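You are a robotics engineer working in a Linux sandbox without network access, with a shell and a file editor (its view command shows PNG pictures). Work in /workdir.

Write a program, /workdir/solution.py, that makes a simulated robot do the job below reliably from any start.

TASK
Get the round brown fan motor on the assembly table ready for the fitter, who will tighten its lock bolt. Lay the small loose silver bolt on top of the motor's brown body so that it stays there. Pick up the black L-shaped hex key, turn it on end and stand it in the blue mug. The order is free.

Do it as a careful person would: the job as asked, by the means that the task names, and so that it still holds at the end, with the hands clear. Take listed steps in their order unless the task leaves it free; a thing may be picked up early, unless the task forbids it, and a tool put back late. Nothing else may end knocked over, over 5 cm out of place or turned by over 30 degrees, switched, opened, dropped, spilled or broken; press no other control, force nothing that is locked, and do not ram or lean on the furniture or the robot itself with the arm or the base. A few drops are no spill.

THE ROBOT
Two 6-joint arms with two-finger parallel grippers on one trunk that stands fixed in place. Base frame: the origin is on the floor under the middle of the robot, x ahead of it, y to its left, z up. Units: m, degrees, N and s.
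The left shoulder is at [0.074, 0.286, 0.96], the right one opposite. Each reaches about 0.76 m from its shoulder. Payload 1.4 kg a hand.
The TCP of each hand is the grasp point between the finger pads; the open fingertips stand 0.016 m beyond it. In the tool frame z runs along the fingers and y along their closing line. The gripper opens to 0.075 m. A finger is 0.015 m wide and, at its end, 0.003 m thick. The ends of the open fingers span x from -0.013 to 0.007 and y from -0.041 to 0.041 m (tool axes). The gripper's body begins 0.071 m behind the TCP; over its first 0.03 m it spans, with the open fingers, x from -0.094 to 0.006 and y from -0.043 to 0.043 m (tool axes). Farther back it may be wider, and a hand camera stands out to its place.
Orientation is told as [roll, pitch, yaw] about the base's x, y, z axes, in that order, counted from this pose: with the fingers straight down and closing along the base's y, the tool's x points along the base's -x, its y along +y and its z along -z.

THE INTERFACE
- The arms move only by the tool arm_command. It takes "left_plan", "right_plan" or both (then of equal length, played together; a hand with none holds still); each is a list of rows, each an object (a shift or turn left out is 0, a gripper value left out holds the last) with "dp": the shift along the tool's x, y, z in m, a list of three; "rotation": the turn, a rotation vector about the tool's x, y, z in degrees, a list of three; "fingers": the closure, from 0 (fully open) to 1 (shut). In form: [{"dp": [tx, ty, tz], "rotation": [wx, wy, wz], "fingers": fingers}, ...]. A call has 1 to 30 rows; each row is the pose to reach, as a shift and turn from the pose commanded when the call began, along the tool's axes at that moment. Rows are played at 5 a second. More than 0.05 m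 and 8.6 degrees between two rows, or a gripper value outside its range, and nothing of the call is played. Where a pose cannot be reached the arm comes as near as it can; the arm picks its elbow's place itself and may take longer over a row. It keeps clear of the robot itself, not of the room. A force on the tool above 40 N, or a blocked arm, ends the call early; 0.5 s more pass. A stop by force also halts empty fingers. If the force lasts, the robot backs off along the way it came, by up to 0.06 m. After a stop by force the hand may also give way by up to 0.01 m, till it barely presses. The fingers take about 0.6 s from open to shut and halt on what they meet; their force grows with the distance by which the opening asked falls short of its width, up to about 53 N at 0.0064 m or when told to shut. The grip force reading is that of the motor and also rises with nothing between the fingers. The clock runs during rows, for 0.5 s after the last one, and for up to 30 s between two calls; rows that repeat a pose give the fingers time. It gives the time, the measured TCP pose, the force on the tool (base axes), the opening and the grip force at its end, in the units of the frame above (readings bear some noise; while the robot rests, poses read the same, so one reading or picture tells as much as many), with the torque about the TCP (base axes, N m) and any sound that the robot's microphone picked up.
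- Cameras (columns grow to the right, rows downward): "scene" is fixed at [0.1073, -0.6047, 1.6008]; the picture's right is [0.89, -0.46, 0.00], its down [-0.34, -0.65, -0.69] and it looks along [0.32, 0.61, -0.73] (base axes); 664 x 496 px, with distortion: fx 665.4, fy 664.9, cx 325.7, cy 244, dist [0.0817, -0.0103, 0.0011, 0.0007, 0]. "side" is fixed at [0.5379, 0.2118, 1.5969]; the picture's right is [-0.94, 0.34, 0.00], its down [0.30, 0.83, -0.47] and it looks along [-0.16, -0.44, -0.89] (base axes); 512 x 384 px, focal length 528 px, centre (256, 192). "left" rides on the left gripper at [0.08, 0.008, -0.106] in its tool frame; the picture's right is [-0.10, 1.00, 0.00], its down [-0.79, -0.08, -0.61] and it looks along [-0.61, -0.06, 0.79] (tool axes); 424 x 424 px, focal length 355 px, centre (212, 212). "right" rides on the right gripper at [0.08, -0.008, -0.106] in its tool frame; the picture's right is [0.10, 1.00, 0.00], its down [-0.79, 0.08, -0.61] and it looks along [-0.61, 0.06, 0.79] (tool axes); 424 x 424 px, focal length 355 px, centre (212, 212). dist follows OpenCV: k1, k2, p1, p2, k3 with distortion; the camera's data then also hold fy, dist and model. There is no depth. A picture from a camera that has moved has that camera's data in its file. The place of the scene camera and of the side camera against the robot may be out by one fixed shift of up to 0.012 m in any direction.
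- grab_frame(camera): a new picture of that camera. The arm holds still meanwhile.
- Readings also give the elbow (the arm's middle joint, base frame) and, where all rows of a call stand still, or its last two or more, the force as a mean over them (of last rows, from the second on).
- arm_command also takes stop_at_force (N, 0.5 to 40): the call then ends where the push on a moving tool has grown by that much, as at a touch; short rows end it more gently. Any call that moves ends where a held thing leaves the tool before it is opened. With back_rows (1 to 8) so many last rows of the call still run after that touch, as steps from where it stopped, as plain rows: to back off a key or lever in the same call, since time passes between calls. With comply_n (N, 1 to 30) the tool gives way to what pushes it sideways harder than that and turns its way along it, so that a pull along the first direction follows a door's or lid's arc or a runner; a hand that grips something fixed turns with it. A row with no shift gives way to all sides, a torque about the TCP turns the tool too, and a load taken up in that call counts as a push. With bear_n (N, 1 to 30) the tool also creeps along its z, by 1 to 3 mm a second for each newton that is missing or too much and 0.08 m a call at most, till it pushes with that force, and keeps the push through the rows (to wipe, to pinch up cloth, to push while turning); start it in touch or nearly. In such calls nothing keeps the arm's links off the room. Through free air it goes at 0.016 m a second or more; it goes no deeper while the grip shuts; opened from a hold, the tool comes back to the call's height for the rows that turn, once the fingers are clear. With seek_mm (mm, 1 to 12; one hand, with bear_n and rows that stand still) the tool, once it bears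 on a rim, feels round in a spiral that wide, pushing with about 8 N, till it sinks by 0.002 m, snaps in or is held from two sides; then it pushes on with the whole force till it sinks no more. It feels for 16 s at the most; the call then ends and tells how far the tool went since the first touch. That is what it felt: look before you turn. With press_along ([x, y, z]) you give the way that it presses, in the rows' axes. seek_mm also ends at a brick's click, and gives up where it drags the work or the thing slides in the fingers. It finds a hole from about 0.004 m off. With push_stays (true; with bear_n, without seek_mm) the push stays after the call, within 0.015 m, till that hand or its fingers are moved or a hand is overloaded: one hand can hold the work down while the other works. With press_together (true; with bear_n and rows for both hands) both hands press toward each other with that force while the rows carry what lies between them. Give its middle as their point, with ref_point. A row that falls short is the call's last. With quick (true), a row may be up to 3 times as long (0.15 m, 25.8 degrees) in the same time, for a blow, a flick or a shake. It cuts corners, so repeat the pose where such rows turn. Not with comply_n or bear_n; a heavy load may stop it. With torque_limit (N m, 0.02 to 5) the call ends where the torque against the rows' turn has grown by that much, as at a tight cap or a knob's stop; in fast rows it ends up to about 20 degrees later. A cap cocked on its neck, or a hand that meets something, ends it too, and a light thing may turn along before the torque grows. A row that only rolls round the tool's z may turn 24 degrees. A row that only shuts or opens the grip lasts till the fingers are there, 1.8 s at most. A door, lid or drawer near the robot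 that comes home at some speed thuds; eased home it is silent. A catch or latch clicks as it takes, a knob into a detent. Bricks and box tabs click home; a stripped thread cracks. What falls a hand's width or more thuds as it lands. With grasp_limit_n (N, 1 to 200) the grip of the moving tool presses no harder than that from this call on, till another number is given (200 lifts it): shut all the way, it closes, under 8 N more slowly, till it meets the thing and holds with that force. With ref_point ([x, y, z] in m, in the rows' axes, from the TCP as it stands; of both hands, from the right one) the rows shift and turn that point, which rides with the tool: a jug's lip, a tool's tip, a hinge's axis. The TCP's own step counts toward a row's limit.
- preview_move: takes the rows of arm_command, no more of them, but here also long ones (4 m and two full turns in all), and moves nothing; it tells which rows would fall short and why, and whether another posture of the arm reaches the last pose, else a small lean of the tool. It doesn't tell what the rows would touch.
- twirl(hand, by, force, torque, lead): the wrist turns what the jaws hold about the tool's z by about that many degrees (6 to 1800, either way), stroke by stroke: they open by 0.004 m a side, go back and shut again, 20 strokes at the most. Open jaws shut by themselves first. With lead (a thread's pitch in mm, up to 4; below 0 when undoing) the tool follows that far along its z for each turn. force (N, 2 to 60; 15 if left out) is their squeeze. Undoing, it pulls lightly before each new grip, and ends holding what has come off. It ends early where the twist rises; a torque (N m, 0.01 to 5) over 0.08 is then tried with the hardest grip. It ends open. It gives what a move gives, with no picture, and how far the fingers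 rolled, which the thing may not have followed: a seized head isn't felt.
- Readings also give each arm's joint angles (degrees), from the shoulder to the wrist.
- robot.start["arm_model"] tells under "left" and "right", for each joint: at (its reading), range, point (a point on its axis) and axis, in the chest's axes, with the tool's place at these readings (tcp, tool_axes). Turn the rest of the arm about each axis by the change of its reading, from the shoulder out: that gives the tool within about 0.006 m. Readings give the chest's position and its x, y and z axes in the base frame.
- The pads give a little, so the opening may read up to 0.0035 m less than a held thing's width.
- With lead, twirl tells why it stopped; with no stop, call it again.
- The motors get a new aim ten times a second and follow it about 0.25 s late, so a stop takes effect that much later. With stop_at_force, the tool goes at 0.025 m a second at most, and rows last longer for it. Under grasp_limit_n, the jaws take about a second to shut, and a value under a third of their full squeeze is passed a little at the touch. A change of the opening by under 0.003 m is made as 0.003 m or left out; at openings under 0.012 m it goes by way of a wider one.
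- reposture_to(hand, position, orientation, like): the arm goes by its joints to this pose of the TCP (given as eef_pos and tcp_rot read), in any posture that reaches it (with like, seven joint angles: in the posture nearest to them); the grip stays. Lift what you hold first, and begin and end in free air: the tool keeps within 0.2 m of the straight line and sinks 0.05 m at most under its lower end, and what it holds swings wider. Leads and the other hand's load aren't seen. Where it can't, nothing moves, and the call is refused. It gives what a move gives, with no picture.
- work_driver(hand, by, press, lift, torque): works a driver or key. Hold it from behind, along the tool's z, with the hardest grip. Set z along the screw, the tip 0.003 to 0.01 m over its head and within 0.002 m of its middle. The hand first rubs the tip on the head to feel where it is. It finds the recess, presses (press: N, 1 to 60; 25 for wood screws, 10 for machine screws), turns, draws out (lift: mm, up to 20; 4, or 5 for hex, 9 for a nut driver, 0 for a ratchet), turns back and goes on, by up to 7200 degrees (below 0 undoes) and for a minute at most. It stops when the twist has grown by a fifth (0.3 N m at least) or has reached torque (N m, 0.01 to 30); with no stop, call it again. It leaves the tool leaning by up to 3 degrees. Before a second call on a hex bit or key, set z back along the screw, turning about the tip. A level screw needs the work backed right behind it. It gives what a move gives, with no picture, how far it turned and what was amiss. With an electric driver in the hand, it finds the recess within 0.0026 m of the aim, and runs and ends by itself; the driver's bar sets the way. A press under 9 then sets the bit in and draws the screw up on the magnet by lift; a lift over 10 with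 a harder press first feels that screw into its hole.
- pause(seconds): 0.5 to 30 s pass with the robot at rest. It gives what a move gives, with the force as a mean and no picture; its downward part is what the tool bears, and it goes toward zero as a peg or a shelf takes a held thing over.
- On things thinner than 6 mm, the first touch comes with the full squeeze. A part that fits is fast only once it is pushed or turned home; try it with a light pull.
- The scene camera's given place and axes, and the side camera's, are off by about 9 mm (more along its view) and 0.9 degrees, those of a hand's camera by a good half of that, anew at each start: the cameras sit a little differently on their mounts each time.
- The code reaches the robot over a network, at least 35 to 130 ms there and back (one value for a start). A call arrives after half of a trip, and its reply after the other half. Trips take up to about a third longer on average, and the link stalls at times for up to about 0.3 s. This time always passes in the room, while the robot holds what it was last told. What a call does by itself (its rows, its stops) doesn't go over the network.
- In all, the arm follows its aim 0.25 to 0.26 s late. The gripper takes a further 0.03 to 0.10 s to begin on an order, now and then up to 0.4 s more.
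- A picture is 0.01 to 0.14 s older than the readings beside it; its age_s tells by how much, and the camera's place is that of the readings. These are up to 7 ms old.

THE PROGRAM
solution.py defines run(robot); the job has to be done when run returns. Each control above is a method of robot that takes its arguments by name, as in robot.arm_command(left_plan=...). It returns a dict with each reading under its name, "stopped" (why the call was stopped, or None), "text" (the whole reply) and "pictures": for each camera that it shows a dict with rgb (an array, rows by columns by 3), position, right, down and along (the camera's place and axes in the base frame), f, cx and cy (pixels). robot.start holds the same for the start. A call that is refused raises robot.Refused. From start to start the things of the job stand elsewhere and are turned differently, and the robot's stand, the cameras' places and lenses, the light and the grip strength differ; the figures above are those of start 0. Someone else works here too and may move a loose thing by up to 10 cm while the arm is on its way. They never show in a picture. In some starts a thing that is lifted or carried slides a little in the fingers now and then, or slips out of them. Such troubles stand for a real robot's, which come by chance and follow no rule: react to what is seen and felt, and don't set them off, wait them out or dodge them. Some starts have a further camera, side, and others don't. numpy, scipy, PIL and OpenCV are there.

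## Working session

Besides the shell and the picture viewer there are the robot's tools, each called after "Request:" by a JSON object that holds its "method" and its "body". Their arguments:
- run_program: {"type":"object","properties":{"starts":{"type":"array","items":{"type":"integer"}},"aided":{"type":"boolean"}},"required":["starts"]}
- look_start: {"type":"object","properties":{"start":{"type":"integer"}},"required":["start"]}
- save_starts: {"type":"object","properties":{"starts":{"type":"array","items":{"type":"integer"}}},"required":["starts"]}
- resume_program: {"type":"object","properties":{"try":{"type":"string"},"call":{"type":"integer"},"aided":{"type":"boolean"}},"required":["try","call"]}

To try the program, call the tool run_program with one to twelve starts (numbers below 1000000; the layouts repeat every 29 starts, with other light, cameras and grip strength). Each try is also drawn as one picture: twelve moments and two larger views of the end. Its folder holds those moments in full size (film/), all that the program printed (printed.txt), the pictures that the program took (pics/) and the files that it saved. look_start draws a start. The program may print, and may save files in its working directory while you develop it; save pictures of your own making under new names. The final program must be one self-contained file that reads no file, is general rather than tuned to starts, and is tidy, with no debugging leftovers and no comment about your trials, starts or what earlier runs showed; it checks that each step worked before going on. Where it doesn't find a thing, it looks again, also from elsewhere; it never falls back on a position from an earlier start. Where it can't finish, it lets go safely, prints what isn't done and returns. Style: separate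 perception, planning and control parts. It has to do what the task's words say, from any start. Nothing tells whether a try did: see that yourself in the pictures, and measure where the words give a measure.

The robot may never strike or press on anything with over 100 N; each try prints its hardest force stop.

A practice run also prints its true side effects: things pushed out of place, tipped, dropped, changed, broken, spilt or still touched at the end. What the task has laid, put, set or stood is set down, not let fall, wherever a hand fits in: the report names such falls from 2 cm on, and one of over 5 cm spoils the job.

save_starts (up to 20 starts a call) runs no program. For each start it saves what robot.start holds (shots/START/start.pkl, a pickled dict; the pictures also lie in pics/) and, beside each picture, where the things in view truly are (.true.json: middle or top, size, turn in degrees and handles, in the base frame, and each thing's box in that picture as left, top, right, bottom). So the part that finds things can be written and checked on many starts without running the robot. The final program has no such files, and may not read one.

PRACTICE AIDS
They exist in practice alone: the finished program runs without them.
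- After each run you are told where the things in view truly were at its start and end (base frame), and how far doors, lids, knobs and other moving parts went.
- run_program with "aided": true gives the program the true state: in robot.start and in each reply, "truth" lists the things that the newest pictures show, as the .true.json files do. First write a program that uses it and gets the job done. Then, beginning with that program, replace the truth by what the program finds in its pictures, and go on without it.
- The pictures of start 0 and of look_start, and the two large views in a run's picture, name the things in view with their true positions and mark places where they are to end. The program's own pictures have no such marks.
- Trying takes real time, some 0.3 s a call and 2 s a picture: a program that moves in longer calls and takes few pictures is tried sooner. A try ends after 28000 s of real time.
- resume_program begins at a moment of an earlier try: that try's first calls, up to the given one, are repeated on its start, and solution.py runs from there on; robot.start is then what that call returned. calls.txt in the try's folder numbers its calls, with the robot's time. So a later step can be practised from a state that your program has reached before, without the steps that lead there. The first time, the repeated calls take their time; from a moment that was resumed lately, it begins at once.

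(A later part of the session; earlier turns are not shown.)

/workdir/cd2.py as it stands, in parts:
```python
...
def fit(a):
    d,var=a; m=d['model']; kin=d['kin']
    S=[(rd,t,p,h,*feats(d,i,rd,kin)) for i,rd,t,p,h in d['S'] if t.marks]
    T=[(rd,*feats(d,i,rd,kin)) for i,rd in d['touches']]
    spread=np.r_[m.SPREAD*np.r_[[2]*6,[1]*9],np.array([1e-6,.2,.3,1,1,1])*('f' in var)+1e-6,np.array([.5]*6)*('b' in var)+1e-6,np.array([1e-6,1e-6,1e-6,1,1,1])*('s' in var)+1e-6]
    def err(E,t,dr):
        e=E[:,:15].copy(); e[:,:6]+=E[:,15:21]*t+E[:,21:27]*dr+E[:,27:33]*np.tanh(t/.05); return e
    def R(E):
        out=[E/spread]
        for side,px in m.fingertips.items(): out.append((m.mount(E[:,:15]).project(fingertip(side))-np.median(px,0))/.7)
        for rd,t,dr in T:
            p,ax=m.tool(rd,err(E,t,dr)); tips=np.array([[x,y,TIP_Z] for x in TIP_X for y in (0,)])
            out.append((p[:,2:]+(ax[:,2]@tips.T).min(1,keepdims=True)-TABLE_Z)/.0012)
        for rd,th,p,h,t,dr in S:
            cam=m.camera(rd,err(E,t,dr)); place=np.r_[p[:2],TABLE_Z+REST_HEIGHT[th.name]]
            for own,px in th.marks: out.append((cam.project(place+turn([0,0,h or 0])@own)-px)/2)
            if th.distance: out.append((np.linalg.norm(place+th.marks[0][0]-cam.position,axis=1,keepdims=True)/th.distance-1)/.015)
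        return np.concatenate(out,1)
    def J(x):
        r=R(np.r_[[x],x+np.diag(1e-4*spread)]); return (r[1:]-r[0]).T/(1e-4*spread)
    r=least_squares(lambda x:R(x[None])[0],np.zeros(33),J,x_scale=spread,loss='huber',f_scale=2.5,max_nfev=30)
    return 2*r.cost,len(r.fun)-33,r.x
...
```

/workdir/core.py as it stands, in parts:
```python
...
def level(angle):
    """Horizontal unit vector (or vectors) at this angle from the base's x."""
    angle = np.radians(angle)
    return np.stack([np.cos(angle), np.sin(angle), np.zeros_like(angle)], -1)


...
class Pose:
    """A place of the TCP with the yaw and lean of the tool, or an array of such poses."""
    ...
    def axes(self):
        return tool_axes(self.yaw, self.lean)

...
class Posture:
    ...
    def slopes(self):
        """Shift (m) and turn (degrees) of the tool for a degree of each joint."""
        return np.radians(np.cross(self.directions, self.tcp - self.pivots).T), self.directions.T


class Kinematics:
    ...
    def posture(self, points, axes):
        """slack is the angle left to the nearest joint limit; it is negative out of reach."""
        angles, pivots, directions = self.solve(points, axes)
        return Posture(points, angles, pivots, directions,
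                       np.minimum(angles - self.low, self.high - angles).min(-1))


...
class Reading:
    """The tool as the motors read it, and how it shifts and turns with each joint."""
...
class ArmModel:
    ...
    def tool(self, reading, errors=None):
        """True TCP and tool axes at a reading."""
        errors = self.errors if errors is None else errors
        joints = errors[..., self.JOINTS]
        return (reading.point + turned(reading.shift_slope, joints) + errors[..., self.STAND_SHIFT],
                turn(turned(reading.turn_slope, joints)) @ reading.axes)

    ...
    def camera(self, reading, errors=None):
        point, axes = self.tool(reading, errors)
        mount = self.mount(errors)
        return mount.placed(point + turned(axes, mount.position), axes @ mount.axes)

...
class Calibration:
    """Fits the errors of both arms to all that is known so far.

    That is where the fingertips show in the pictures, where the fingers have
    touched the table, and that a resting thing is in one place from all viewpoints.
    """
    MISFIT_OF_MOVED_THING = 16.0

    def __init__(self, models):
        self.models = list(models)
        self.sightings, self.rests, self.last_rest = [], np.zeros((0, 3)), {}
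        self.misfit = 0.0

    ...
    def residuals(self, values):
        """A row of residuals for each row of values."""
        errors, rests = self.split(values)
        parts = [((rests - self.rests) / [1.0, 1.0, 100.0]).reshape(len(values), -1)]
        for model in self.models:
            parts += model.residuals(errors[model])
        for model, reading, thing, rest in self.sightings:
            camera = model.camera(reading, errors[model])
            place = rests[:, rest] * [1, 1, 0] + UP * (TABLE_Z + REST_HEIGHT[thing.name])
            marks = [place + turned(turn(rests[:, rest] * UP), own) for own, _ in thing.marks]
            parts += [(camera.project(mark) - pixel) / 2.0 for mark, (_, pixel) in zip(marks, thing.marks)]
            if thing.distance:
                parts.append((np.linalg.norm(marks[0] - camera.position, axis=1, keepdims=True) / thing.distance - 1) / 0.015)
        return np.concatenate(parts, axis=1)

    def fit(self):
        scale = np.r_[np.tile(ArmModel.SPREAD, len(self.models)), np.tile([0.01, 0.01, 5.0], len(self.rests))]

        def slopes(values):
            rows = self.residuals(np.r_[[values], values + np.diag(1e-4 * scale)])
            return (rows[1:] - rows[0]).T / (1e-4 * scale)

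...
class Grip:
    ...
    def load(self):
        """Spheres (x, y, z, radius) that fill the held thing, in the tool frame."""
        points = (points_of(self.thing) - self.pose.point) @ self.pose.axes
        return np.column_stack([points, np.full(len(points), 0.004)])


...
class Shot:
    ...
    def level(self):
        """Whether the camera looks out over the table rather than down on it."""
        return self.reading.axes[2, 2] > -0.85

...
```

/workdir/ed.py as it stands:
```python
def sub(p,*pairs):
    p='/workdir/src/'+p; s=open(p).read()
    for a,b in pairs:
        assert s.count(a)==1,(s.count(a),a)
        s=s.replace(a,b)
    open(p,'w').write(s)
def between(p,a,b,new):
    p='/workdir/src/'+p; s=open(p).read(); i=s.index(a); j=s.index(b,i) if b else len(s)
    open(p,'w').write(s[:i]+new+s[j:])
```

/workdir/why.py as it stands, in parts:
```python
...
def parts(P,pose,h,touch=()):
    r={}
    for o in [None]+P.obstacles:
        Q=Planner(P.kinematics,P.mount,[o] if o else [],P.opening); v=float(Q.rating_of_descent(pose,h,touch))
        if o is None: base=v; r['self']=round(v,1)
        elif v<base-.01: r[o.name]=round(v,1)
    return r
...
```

```bash
cd /workdir && cat > e.py <<'E'
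from ed import *
sub('30_calibration.py',
('''/ thing.distance - 1) / 0.015)
''','''/ thing.distance - 1) / 0.015)
            if thing.upright:
                direction, doubt = thing.upright
                parts.append(np.degrees(camera.axes @ direction)[:, :2] / np.hypot(0.6, 0.5 * doubt))
'''),
("touched the table, and that a resting thing is in one place from all viewpoints.","touched the table, that the motor and the mug stand upright, and that a resting\n    thing is in one place from all viewpoints."))
s=open('cd2.py').read()
s=s.replace("        return np.concatenate(out,1)","            if th.upright: out.append(np.degrees(cam.axes@th.upright[0])[:,:2]/np.hypot(.6,.5*th.upright[1]))\n        return np.concatenate(out,1)")
s=s.replace("m.SPREAD*np.r_[[2]*6,[1]*9]","np.r_[2,6,8,8,4,6,m.SPREAD[6:]]")
open('cd2.py','w').write(s)
E
python3 e.py && python3 build.py dev && cat > d1.py <<'E'
import pickle,cd2
from core import *
np.set_printoptions(precision=1,suppress=True,linewidth=200)
D=pickle.load(open('caldata.pkl','rb')); L=[]; rows=[]
for d in D:
    if len(d['S'])<8 or not d['touches']: continue
    c,n,x=cd2.fit((d,'')); m=d['model']; K=d['kin']
    P=Pose(np.r_[(K.base+.4*level(0))[:2],.80],0.,10.); rd=Reading(P.point,P.axes,*K.posture(P.point,P.axes).slopes())
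    p,ax=m.tool(rd,x[:15]); rows.append((int(d['run'][-3:])%29,d['hand'][0],d['run'][-3:],round(c/n,1),x[:6],(p-rd.point)*1e3,x[9:12]*1e3))
    if c/n<2: L.append(np.r_[x[:6],(p-rd.point)*1e3])
for r in sorted(rows,key=lambda r:r[:2]): print(*r)
L=np.array(L); print(L.mean(0),L.std(0)); np.set_printoptions(precision=2); print(np.corrcoef(L[:,:6].T))
E
OMP_NUM_THREADS=1 python3 d1.py
```

```text
0 l 174 0.5 [-0.2  0.7 -1.3  0.3  0.5 -3.2] [ 1.8 -0.3  1.5] [ 5.3  0.9 -3.6]
0 r 174 1.7 [-0.4  0.7 -0.8 -3.8  0.7  1.8] [ 0.4 -1.1  3. ] [1.9 1.1 1.4]
0 r 232 1.6 [-0.4  0.9 -0.9 -4.   0.5  1.9] [ 1.1 -1.8  2.1] [ 4.6  2.2 -1.3]
1 l 175 3.3 [-0.2  1.5 -0.9  6.6 -0.1  0.9] [-1.5 -1.2 -6. ] [1.9 1.2 4.4]
1 r 175 1.1 [-0.3  1.4 -1.4  2.6  0.5  0.2] [-2.6 -3.5 -3.2] [-3.8  4.5  2.9]
1 r 233 1.7 [-0.2  1.2 -0.1  2.6  0.3  0.8] [ 0.  -1.9 -4.5] [-0.  -1.3  0.3]
2 l 176 0.4 [-0.4 -0.1  0.6 -2.   0.3  1.2] [ 2.4 -0.3  0.8] [-8.3 -0.8  5. ]
2 l 234 0.4 [-0.2  0.1  0.2 -1.9  0.   1.2] [ 0.4 -1.1  2. ] [-4.1 -4.6 -4.4]
2 r 176 1.4 [-0.1 -0.7  1.  -1.1  0.2  0.3] [ 0.8 -1.1  0.4] [-6.7  2.4  1. ]
2 r 234 0.4 [-0.2 -0.3  0.8 -1.1  0.1  0. ] [-0.4 -1.8  1.3] [ 6.8 -2.3 -3. ]
3 l 177 1.3 [-0.6  1.1 -1.1 -1.9  1.7  2. ] [ 1.4 -0.5  1.5] [10.   1.4 -6.7]
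3 l 235 0.6 [-0.8 -0.4  0.3 -2.5  1.7  1.8] [ 2.2 -1.2  3.9] [ 7.5  2.  -2.2]
3 r 177 1.2 [ 0.1 -1.3  1.8 -3.6 -0.5  2.8] [0.4 1.5 4.3] [ 4.  -1.9 -4.5]
3 r 235 0.8 [-0.3 -0.7  1.1 -3.2 -0.4  2.8] [0.2 0.  2.9] [ 3.1 -0.9 -3.6]
4 r 178 0.6 [ 0.1  0.9 -0.6  0.4 -0.7  3. ] [1.4 0.3 0.2] [ 1.9 -1.   0.6]
4 r 236 0.6 [ 0.1  0.3 -0.2  0.3 -0.8  2.8] [-0.2  0.2  0.8] [-6.1 -4.3  8.3]
5 l 179 9.0 [-0.8 -0.5  7.1 -9.1 -0.  -4.6] [-32.4 -12.9   4.7] [ 6.  -1.5 -8.8]
5 r 179 1.2 [ 0.2 -1.   1.7 -5.9 -0.4 -0.2] [1.9 1.  3.4] [-1.5 -2.2  2.2]
5 r 237 1.5 [ 0.2 -0.4  0.8 -5.1 -0.7 -0.2] [2.  1.3 3.7] [-0.  -7.2  0. ]
6 l 180 0.5 [-0.6 -0.1  0.2 -2.   2.2 -0.4] [ 1.6 -0.3  1.7] [11.3  2.9 -8.5]
6 l 238 0.3 [-1.1 -0.4  0.6 -2.3  2.4 -0.7] [ 2.9 -1.6  1.8] [ 2.9 -3.4  4.6]
6 r 180 2.8 [-0.9  3.3 -4.9  8.3 -0.9  4.9] [-10.   -1.6  -2.2] [-1.7  4.8  6.8]
6 r 238 3.4 [ -1.1   6.3 -10.   11.4   0.2   2.1] [-2.9 -2.8 -0.8] [ 4.5 -0.3  6.1]
7 l 181 0.6 [-0.5  0.2  0.1  1.7  1.5 -2. ] [ 0.5 -0.3 -2.2] [ 2.5 -3.7  1.8]
7 r 181 0.4 [ 0.7 -0.   0.4 -0.4 -2.3  1.2] [-0.1  1.5  0.6] [ 1.9 -3.6  5.3]
8 l 182 0.7 [-0.1  0.2  0.1 -3.  -0.6 -0. ] [ 1.8  0.9 -0.4] [-1.5 -1.3 -1.7]
8 r 182 0.5 [ 0.7  0.8 -0.6  1.2 -2.4  3.6] [ 1.2  2.5 -2. ] [ 4.9 -2.5 -0.9]
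9 l 183 1.5 [ 0.3  0.9  0.2  1.4 -0.6 -2.2] [-2.8  2.4 -5.7] [ 6.3 -0.9 -0.6]
9 r 183 0.5 [ 0.5 -0.1  0.1  0.4 -2.1  2.5] [0.2 0.8 0.3] [-2.8  0.6 -2.8]
10 r 184 1.2 [-0.5  0.5 -0.6  1.7  1.6 -2.3] [ 0.7 -0.9 -0.6] [ 0.1 -0.2 -2.4]
10 r 184 0.8 [-0.6  0.7 -0.6  2.   1.6 -2.6] [ 0.5 -1.1 -0.8] [ 1.  -0.8 -2.6]
10 r 184 0.7 [-0.7  0.8 -0.9  1.9  1.7 -2.6] [ 0.4 -1.3 -0.9] [ 0.5 -0.6 -2.5]
11 r 185 10.0 [-0.6  1.4 -2.2  3.  -0.5 -0.7] [ 1.4  1.5 -1. ] [-0.2 -1.6 -5.3]
12 r 186 0.7 [-0.1  0.1  0.4 -0.5 -0.3  1.4] [ 0.3 -1.5  0.3] [ 1.4  0.2 -3.3]
13 l 187 0.4 [-0.6  0.   0.4 -2.9  0.1  1.7] [ 2.8 -0.8  1. ] [-1.7  0.3  1.8]
13 l 187 0.4 [-0.6 -0.6  1.  -3.  -0.1  2. ] [ 2.9 -1.3  1.9] [-1.6  0.3  2.1]
13 l 216 0.5 [-0.4 -0.3  0.4 -2.6 -0.2  1.9] [ 0.9 -0.1  3.1] [-1.3  1.3  4.4]
14 l 188 0.5 [-0.3  0.3 -0.   0.2  1.6 -1.7] [ 1.5  0.6 -0.4] [ 8.8 -5.1 -4.7]
14 r 188 0.7 [ 0.1 -2.   3.3 -4.6 -0.7  4.3] [1.7 3.5 3.6] [-2.1 -0.9 -4.6]
15 r 189 0.6 [ 0.   1.1 -0.9  0.3  1.2 -1.9] [ 2.  -1.5 -0.2] [ 5.7 -1.2  0.7]
15 r 218 0.5 [-0.1  0.5 -0.5  0.2  1.1 -2.2] [ 1.3 -1.2  0.2] [ 5.2 -5.1 -7.4]
16 l 190 0.7 [ 0.7  0.4 -0.3 -0.2 -1.6  4.2] [-0.8  2.   0.2] [-7.8 -4.7 12. ]
16 r 190 1.3 [-1.1  2.9 -5.9  7.   1.3  2.8] [4.7 0.2 1.7] [-3.5 -2.4 -2.3]
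17 l 191 0.8 [-0.4 -0.3  1.1  2.2  1.2  0.1] [-0.2 -0.1 -1.9] [-9.1 -1.8  9.8]
17 r 191 1.0 [-0.3  1.8 -2.9  4.  -1.   1.8] [-1.4 -4.1  0.1] [  7.1   1.1 -11.2]
20 l 165 1.0 [-0.2  0.7  0.4  2.1  1.9 -3.8] [-0.7  1.9 -3.4] [ 5.6  3.4 -7. ]
20 r 165 0.7 [-0.9  0.2 -0.  -0.7  2.6 -0.5] [ 0.4 -0.4  1.2] [4.8 2.8 3.4]
21 l 195 0.4 [ 0.3  0.5 -0.5  1.4 -0.6  0.1] [-1.2 -0.1 -0.6] [-2.3  1.4 10.1]
21 l 224 0.4 [ 0.3  0.7 -0.7  1.5 -0.5 -0.4] [-0.1  0.6 -1.9] [ 5.6 -3.7 -4.7]
21 l 195 0.4 [ 0.3  0.6 -0.6  1.4 -0.6  0.2] [-1.4  0.4 -1. ] [-2.2  1.8 10.1]
21 r 195 1.2 [-0.4  1.1 -0.8  4.1  0.5 -2.3] [-2.3 -2.  -2.5] [ 0.7  2.6 -1.4]
21 r 224 1.1 [-0.3  0.9 -0.3  3.8  0.2 -1.4] [-1.6 -0.7 -2.9] [ 3.9 -2.1 -4.5]
21 r 195 1.3 [-0.5  1.3 -0.9  3.8  0.7 -2.7] [-3.1 -2.9 -3.2] [ 0.9  3.1 -1.6]
22 l 167 0.9 [-1.3  0.   0.3  0.7  3.4 -1.5] [ 3.1 -2.  -2. ] [ 1.1 -1.1  3.2]
22 l 225 0.7 [-1.1 -0.1 -0.   0.9  3.4 -0.7] [ 2.4 -0.5  0. ] [-0.7  6.3  4.1]
22 r 167 0.5 [-0.   0.2  0.  -0.5 -0.1  1.9] [ 0.2  0.8 -0.2] [-2.3 -1.   1.6]
22 r 225 0.4 [-0.3 -0.2  0.4 -0.4  0.1  2.3] [-0.4  1.2  0.8] [-3.2  2.9  6.3]
24 l 198 1.3 [-0.1  1.5 -0.4  6.  -0.8  2.4] [-0.6  1.8 -6.8] [-9.   9.1 10.9]
24 l 198 2.1 [-0.1  1.6 -0.3  5.9 -0.9  2.6] [-0.9  2.  -6.8] [-9.5  9.2 11.9]
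25 l 228 0.7 [-0.1  1.  -1.1  3.7  1.5 -0.6] [-0.4  2.  -3.3] [-5.8 -6.2  0.1]
25 r 228 0.8 [ 0.5  0.6 -0.4  1.1 -1.4 -0.7] [-0.3 -1.  -0.3] [-5.4 -3.6  7.6]
28 r 231 1.0 [-0.3  1.1 -1.1  2.9  0.6  1.8] [ 0.2 -0.5 -1.1] [ 0.9 -1.2  1.3]
[-0.2  0.4 -0.2  0.1  0.3  0.4  0.5 -0.2 -0. ] [0.5 0.8 1.2 2.7 1.3 2.  1.5 1.5 2.4]
[[ 1.   -0.1   0.2  -0.06 -0.85  0.25]
 [-0.1   1.   -0.91  0.78  0.08 -0.2 ]
 [ 0.2  -0.91  1.   -0.65 -0.12  0.08]
 [-0.06  0.78 -0.65  1.    0.1  -0.29]
 [-0.85  0.08 -0.12  0.1   1.   -0.52]
 [ 0.25 -0.2   0.08 -0.29 -0.52  1.  ]]
```

```bash
cd /workdir && wc -l src/*.py && cat src/00_head.py src/10_geometry.py
```

```text
    44 src/00_head.py
   201 src/10_geometry.py
   611 src/20_perception.py
   143 src/30_calibration.py
   342 src/40_planning.py
   126 src/50_control.py
   204 src/55_tracking.py
   262 src/60_job.py
    74 src/dev_tail.py
    47 src/x1_tail.py
    76 src/x2_tail.py
    80 src/x3_tail.py
    70 src/x4_tail.py
    17 src/x5_tail.py
    49 src/xbase.py
  2346 total
"""Lay the loose bolt on the fan motor and stand the hex key in the blue mug.

Parts: geometry, perception, calibration, planning, control and the job itself.
Lengths are in metres and angles in degrees; places are in the base frame.
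"""
from copy import copy
from dataclasses import dataclass, field, replace
from typing import Callable

import cv2
import numpy as np
from scipy import ndimage
from scipy.optimize import least_squares
from scipy.spatial import cKDTree
from scipy.spatial.transform import Rotation

# ---------------------------------------------------------------------------
# Dimensions of the things, the table and the hand
# ---------------------------------------------------------------------------
TABLE_Z = 0.78
WORK_AREA = ((0.22, 0.80), (-0.62, 0.44))       # x and y range that is searched
POST_AREA = ((0.40, 0.80), (0.08, 0.48))

MOTOR_PROFILE = ((0.062, 0.0056), (0.0718, 0.0262), (0.0718, 0.0312),
                 (0.0652, 0.0472), (0.0412, 0.057))  # (radius, height) of the body
MOTOR_RADIUS, MOTOR_HEIGHT, MOTOR_FLAT_RADIUS = 0.073, 0.057, 0.048
SHAFT_RADIUS, SHAFT_HEIGHT = 0.008, 0.115

MUG_PROFILE = ((0.0366, 0.0), (0.0399, 0.004), (0.0402, 0.067))
MUG_RADIUS, MUG_HEIGHT, MUG_FLOOR = 0.043, 0.080, 0.004
RIM_RADIUS, RIM_HEIGHT = 0.0431, 0.0785
MUG_HANDLE_REACH = 0.075

KEY_LONG, KEY_SHORT, KEY_RADIUS = 0.0922, 0.033, 0.0027   # legs from the corner
BOLT_LENGTH, BOLT_HEAD_LENGTH = 0.036, 0.006
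BOLT_SHANK_RADIUS, BOLT_HEAD_RADIUS, BOLT_AXIS_HEIGHT = 0.0031, 0.0057, 0.004
POST_SIDE, TOTE_HEIGHT, STORES_HEIGHT = 0.036, 0.145, 0.19
REST_HEIGHT = {"motor": 0.0, "mug": 0.0, "key": KEY_RADIUS, "bolt": BOLT_AXIS_HEIGHT}

FULL_OPENING = 0.075
TIP_Z, TIP_X = 0.016, (-0.004, 0.006)           # end of a finger, tool frame
TIP_HALF_THICKNESS = 0.0017
FINGER_ENDS = np.array([[x, 0.0, TIP_Z] for x in TIP_X])
PAD_CORNERS = np.array([[-0.017, 0.0, 0.0], *FINGER_ENDS, [TIP_X[1], 0.0, -0.010]])
# ---------------------------------------------------------------------------
# Geometry
# ---------------------------------------------------------------------------
UP = np.array([0.0, 0.0, 1.0])
FINGERS_DOWN = np.diag([-1.0, 1.0, -1.0])


def turn(vector):
    """Rotation matrix of a rotation vector (or of many) given in degrees."""
    vector = np.radians(np.asarray(vector, float))
    half_turns = np.linalg.norm(vector, axis=-1)[..., None, None] / np.pi
    cross = np.cross(np.eye(3), vector[..., None, :])
    return np.eye(3) + np.sinc(half_turns) * cross + np.sinc(half_turns / 2) ** 2 / 2 * cross @ cross


def turned(matrix, vector):
    return np.einsum("...ij,...j->...i", matrix, vector)


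def turn_of(matrix):
    """Rotation vector, in degrees, of a rotation matrix."""
    return np.degrees(Rotation.from_matrix(matrix).as_rotvec())


def level(angle):
    """Horizontal unit vector (or vectors) at this angle from the base's x."""
    angle = np.radians(angle)
    return np.stack([np.cos(angle), np.sin(angle), np.zeros_like(angle)], -1)


def bearing(vector):
    return np.degrees(np.arctan2(vector[..., 1], vector[..., 0]))


def wrap(angle):
    return (angle + 180.0) % 360.0 - 180.0


def gap(a, b):
    """Horizontal distance between two places."""
    return float(np.hypot(a[0] - b[0], a[1] - b[1]))


def tool_axes(yaw, lean):
    """Tool axes with a level closing line; with lean > 0 the fingers point towards yaw."""
    yaw, lean = np.broadcast_arrays(np.asarray(yaw, float), np.radians(lean))
    ahead, sine, cosine = level(yaw), np.sin(lean)[..., None], np.cos(lean)[..., None]
    return np.stack([-cosine * ahead - sine * UP, level(yaw + 90.0), sine * ahead - cosine * UP], -1)


def ring(radius, height, count=48):
    return level(np.arange(count) * 360.0 / count) * radius + UP * height


def combinations(*choices):
    """Flat arrays that together run through every combination of the choices."""
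    return [grid.ravel() for grid in np.meshgrid(*choices, indexing="ij")]


@dataclass
class Pose:
    """A place of the TCP with the yaw and lean of the tool, or an array of such poses."""
    point: np.ndarray
    yaw: float
    lean: float

    @property
    def axes(self):
        return tool_axes(self.yaw, self.lean)

    def __getitem__(self, index):
        return Pose(self.point[index], self.yaw[index], self.lean[index])

    def shifted(self, shift):
        return Pose(self.point + shift, self.yaw, self.lean)

    def raised(self, height):
        return self.shifted(UP * height)

    @staticmethod
    def carrying(tool_point, place, yaw, lean):
        """The pose that brings a point of the tool frame to a place."""
        return Pose(place - turned(tool_axes(yaw, lean), tool_point), yaw, lean)

    @staticmethod
    def along(waypoints, shift, angle):
        """Poses on the straight lines from the first waypoint on, at most this far apart."""
        corners = np.array([np.r_[pose.point, pose.yaw, pose.lean] for pose in waypoints])
        steps = []
        for start, end in zip(corners, corners[1:]):
            count = 1 + int(max(np.linalg.norm((end - start)[:3]) / shift, np.linalg.norm((end - start)[3:]) / angle))
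            steps.append(np.linspace(start, end, count + 1)[1:])
        steps = np.concatenate(steps)
        return Pose(steps[:, :3], steps[:, 3], steps[:, 4])


class Camera:
    """A pinhole camera, or an array of them; the columns of axes are right, down and along."""

    def __init__(self, position, axes, focal, centre, distortion=None):
        self.position, self.axes = position, axes
        self.focal, self.centre, self.distortion = focal, centre, distortion

    @staticmethod
    def of(picture):
        axes = np.column_stack([picture[name] for name in ("right", "down", "along")])
        return Camera(np.array(picture["position"], float), Rotation.from_matrix(axes).as_matrix(),
                      np.array([picture["f"], picture.get("fy", picture["f"])]),
                      np.array([picture["cx"], picture["cy"]]), picture.get("dist"))

    def placed(self, position, axes):
        return Camera(position, axes, self.focal, self.centre, self.distortion)

    def depth(self, points):
        return (points - self.position) @ self.axes[:, 2]

    def project(self, points):
        if self.axes.ndim == 2:
            local = (points - self.position) @ self.axes
        else:
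            local = turned(np.swapaxes(self.axes, -1, -2), points - self.position)
        depth = np.maximum(local[..., 2], 1e-4)
        x, y = local[..., 0] / depth, local[..., 1] / depth
        if self.distortion is not None:
            k1, k2, p1, p2, k3 = self.distortion
            r = np.minimum(x * x + y * y, 1.0)
            gain = 1 + r * (k1 + r * (k2 + r * k3))
            x, y = (x * gain + 2 * p1 * x * y + p2 * (r + 2 * x * x),
                    y * gain + 2 * p2 * x * y + p1 * (r + 2 * y * y))
        return np.stack([x, y], -1) * self.focal + self.centre


class Posture:
    """An arm's joint angles, and a point and the direction of each joint's axis, for one or many poses."""

    def __init__(self, tcp, joints, pivots, directions, slack):
        self.tcp, self.joints, self.pivots, self.directions, self.slack = tcp, joints, pivots, directions, slack

    def slopes(self):
        """Shift (m) and turn (degrees) of the tool for a degree of each joint."""
        return np.radians(np.cross(self.directions, self.tcp - self.pivots).T), self.directions.T


class Kinematics:
    """An arm with a swing joint, three parallel joints, a tilt and a roll, solved in closed form."""
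    JOINTS = [0, 1, 3, 4, 5, 6]
    LEAST_BEND = 15.0

    def __init__(self, start, hand):
        model, chest = start["arm_model"][hand], np.array(start["chest position"])
        readings, ranges, pivots, directions = (np.array(model[name])[self.JOINTS]
                                                for name in ("at", "range", "point", "axis"))
        tcp, tool = np.array(model["tcp"]), np.array(model["tool_axes"]).T
        wrist = pivots[5] + directions[5] * ((pivots[4] - pivots[5]) @ directions[5])
        self.base, self.wrist = pivots[0] + chest, tool.T @ (wrist - tcp)
        swing = bearing(wrist - pivots[0])
        chain = (np.array([*pivots[1:4], wrist]) - pivots[0]) @ np.column_stack([level(swing), UP])
        self.shoulder, self.links = chain[0], np.linalg.norm(np.diff(chain, axis=0), axis=1)
        angles, _, own_directions = self.solve(tcp + chest, tool)
        signs = np.sign((own_directions * directions).sum(1))
        self.low, self.high = np.sort(angles[:, None] + signs[:, None] * (ranges - readings[:, None])).T
        self.low[2] = max(self.low[2], self.LEAST_BEND)

    def solve(self, points, axes):
        wrist, along = points + axes @ self.wrist - self.base, axes[..., 2]
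        swing = bearing(wrist)
        out, side = level(swing), level(swing + 90.0)

        def link(length, dip):
            return length * (np.cos(dip)[..., None] * out - np.sin(dip)[..., None] * UP)

        def dip_of(vector):
            return np.arctan2(-vector[..., 2], (vector * out).sum(-1))

        upper, fore, last = self.links
        shoulder, hand_dip = self.shoulder[0] * out + self.shoulder[1] * UP, dip_of(along)
        knuckle = wrist - link(last, hand_dip)
        span = np.linalg.norm(knuckle - shoulder, axis=-1)
        bend = np.arccos(np.clip((span ** 2 - upper ** 2 - fore ** 2) / (2 * upper * fore), -1, 1))
        upper_dip = dip_of(knuckle - shoulder) - np.arctan2(fore * np.sin(bend), upper + fore * np.cos(bend))
        sideways = np.einsum("...i,...ij->...j", side, axes)
        angles = np.degrees(np.stack([np.radians(swing), upper_dip, bend, hand_dip - upper_dip - bend,
                                      np.arcsin(np.clip(sideways[..., 2], -1, 1)),
                                      np.arctan2(sideways[..., 0], sideways[..., 1])], -1))
        pivots = np.stack([0 * wrist, shoulder, shoulder + link(upper, upper_dip), knuckle, wrist, wrist], -2)
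        directions = np.stack([0 * side + UP, side, side, side, np.cross(link(1.0, hand_dip), side), along], -2)
        return angles, pivots + self.base, directions

    def facing(self, place):
        """Direction of a place as seen from the arm's base."""
        return bearing(place - self.base)

    def unwound(self, yaw, place):
        """The yaw, by whole turns, nearest to the direction in which the arm reaches."""
        return self.facing(place) + wrap(yaw - self.facing(place))

    def posture(self, points, axes):
        """slack is the angle left to the nearest joint limit; it is negative out of reach."""
        angles, pivots, directions = self.solve(points, axes)
        return Posture(points, angles, pivots, directions,
                       np.minimum(angles - self.low, self.high - angles).min(-1))
```

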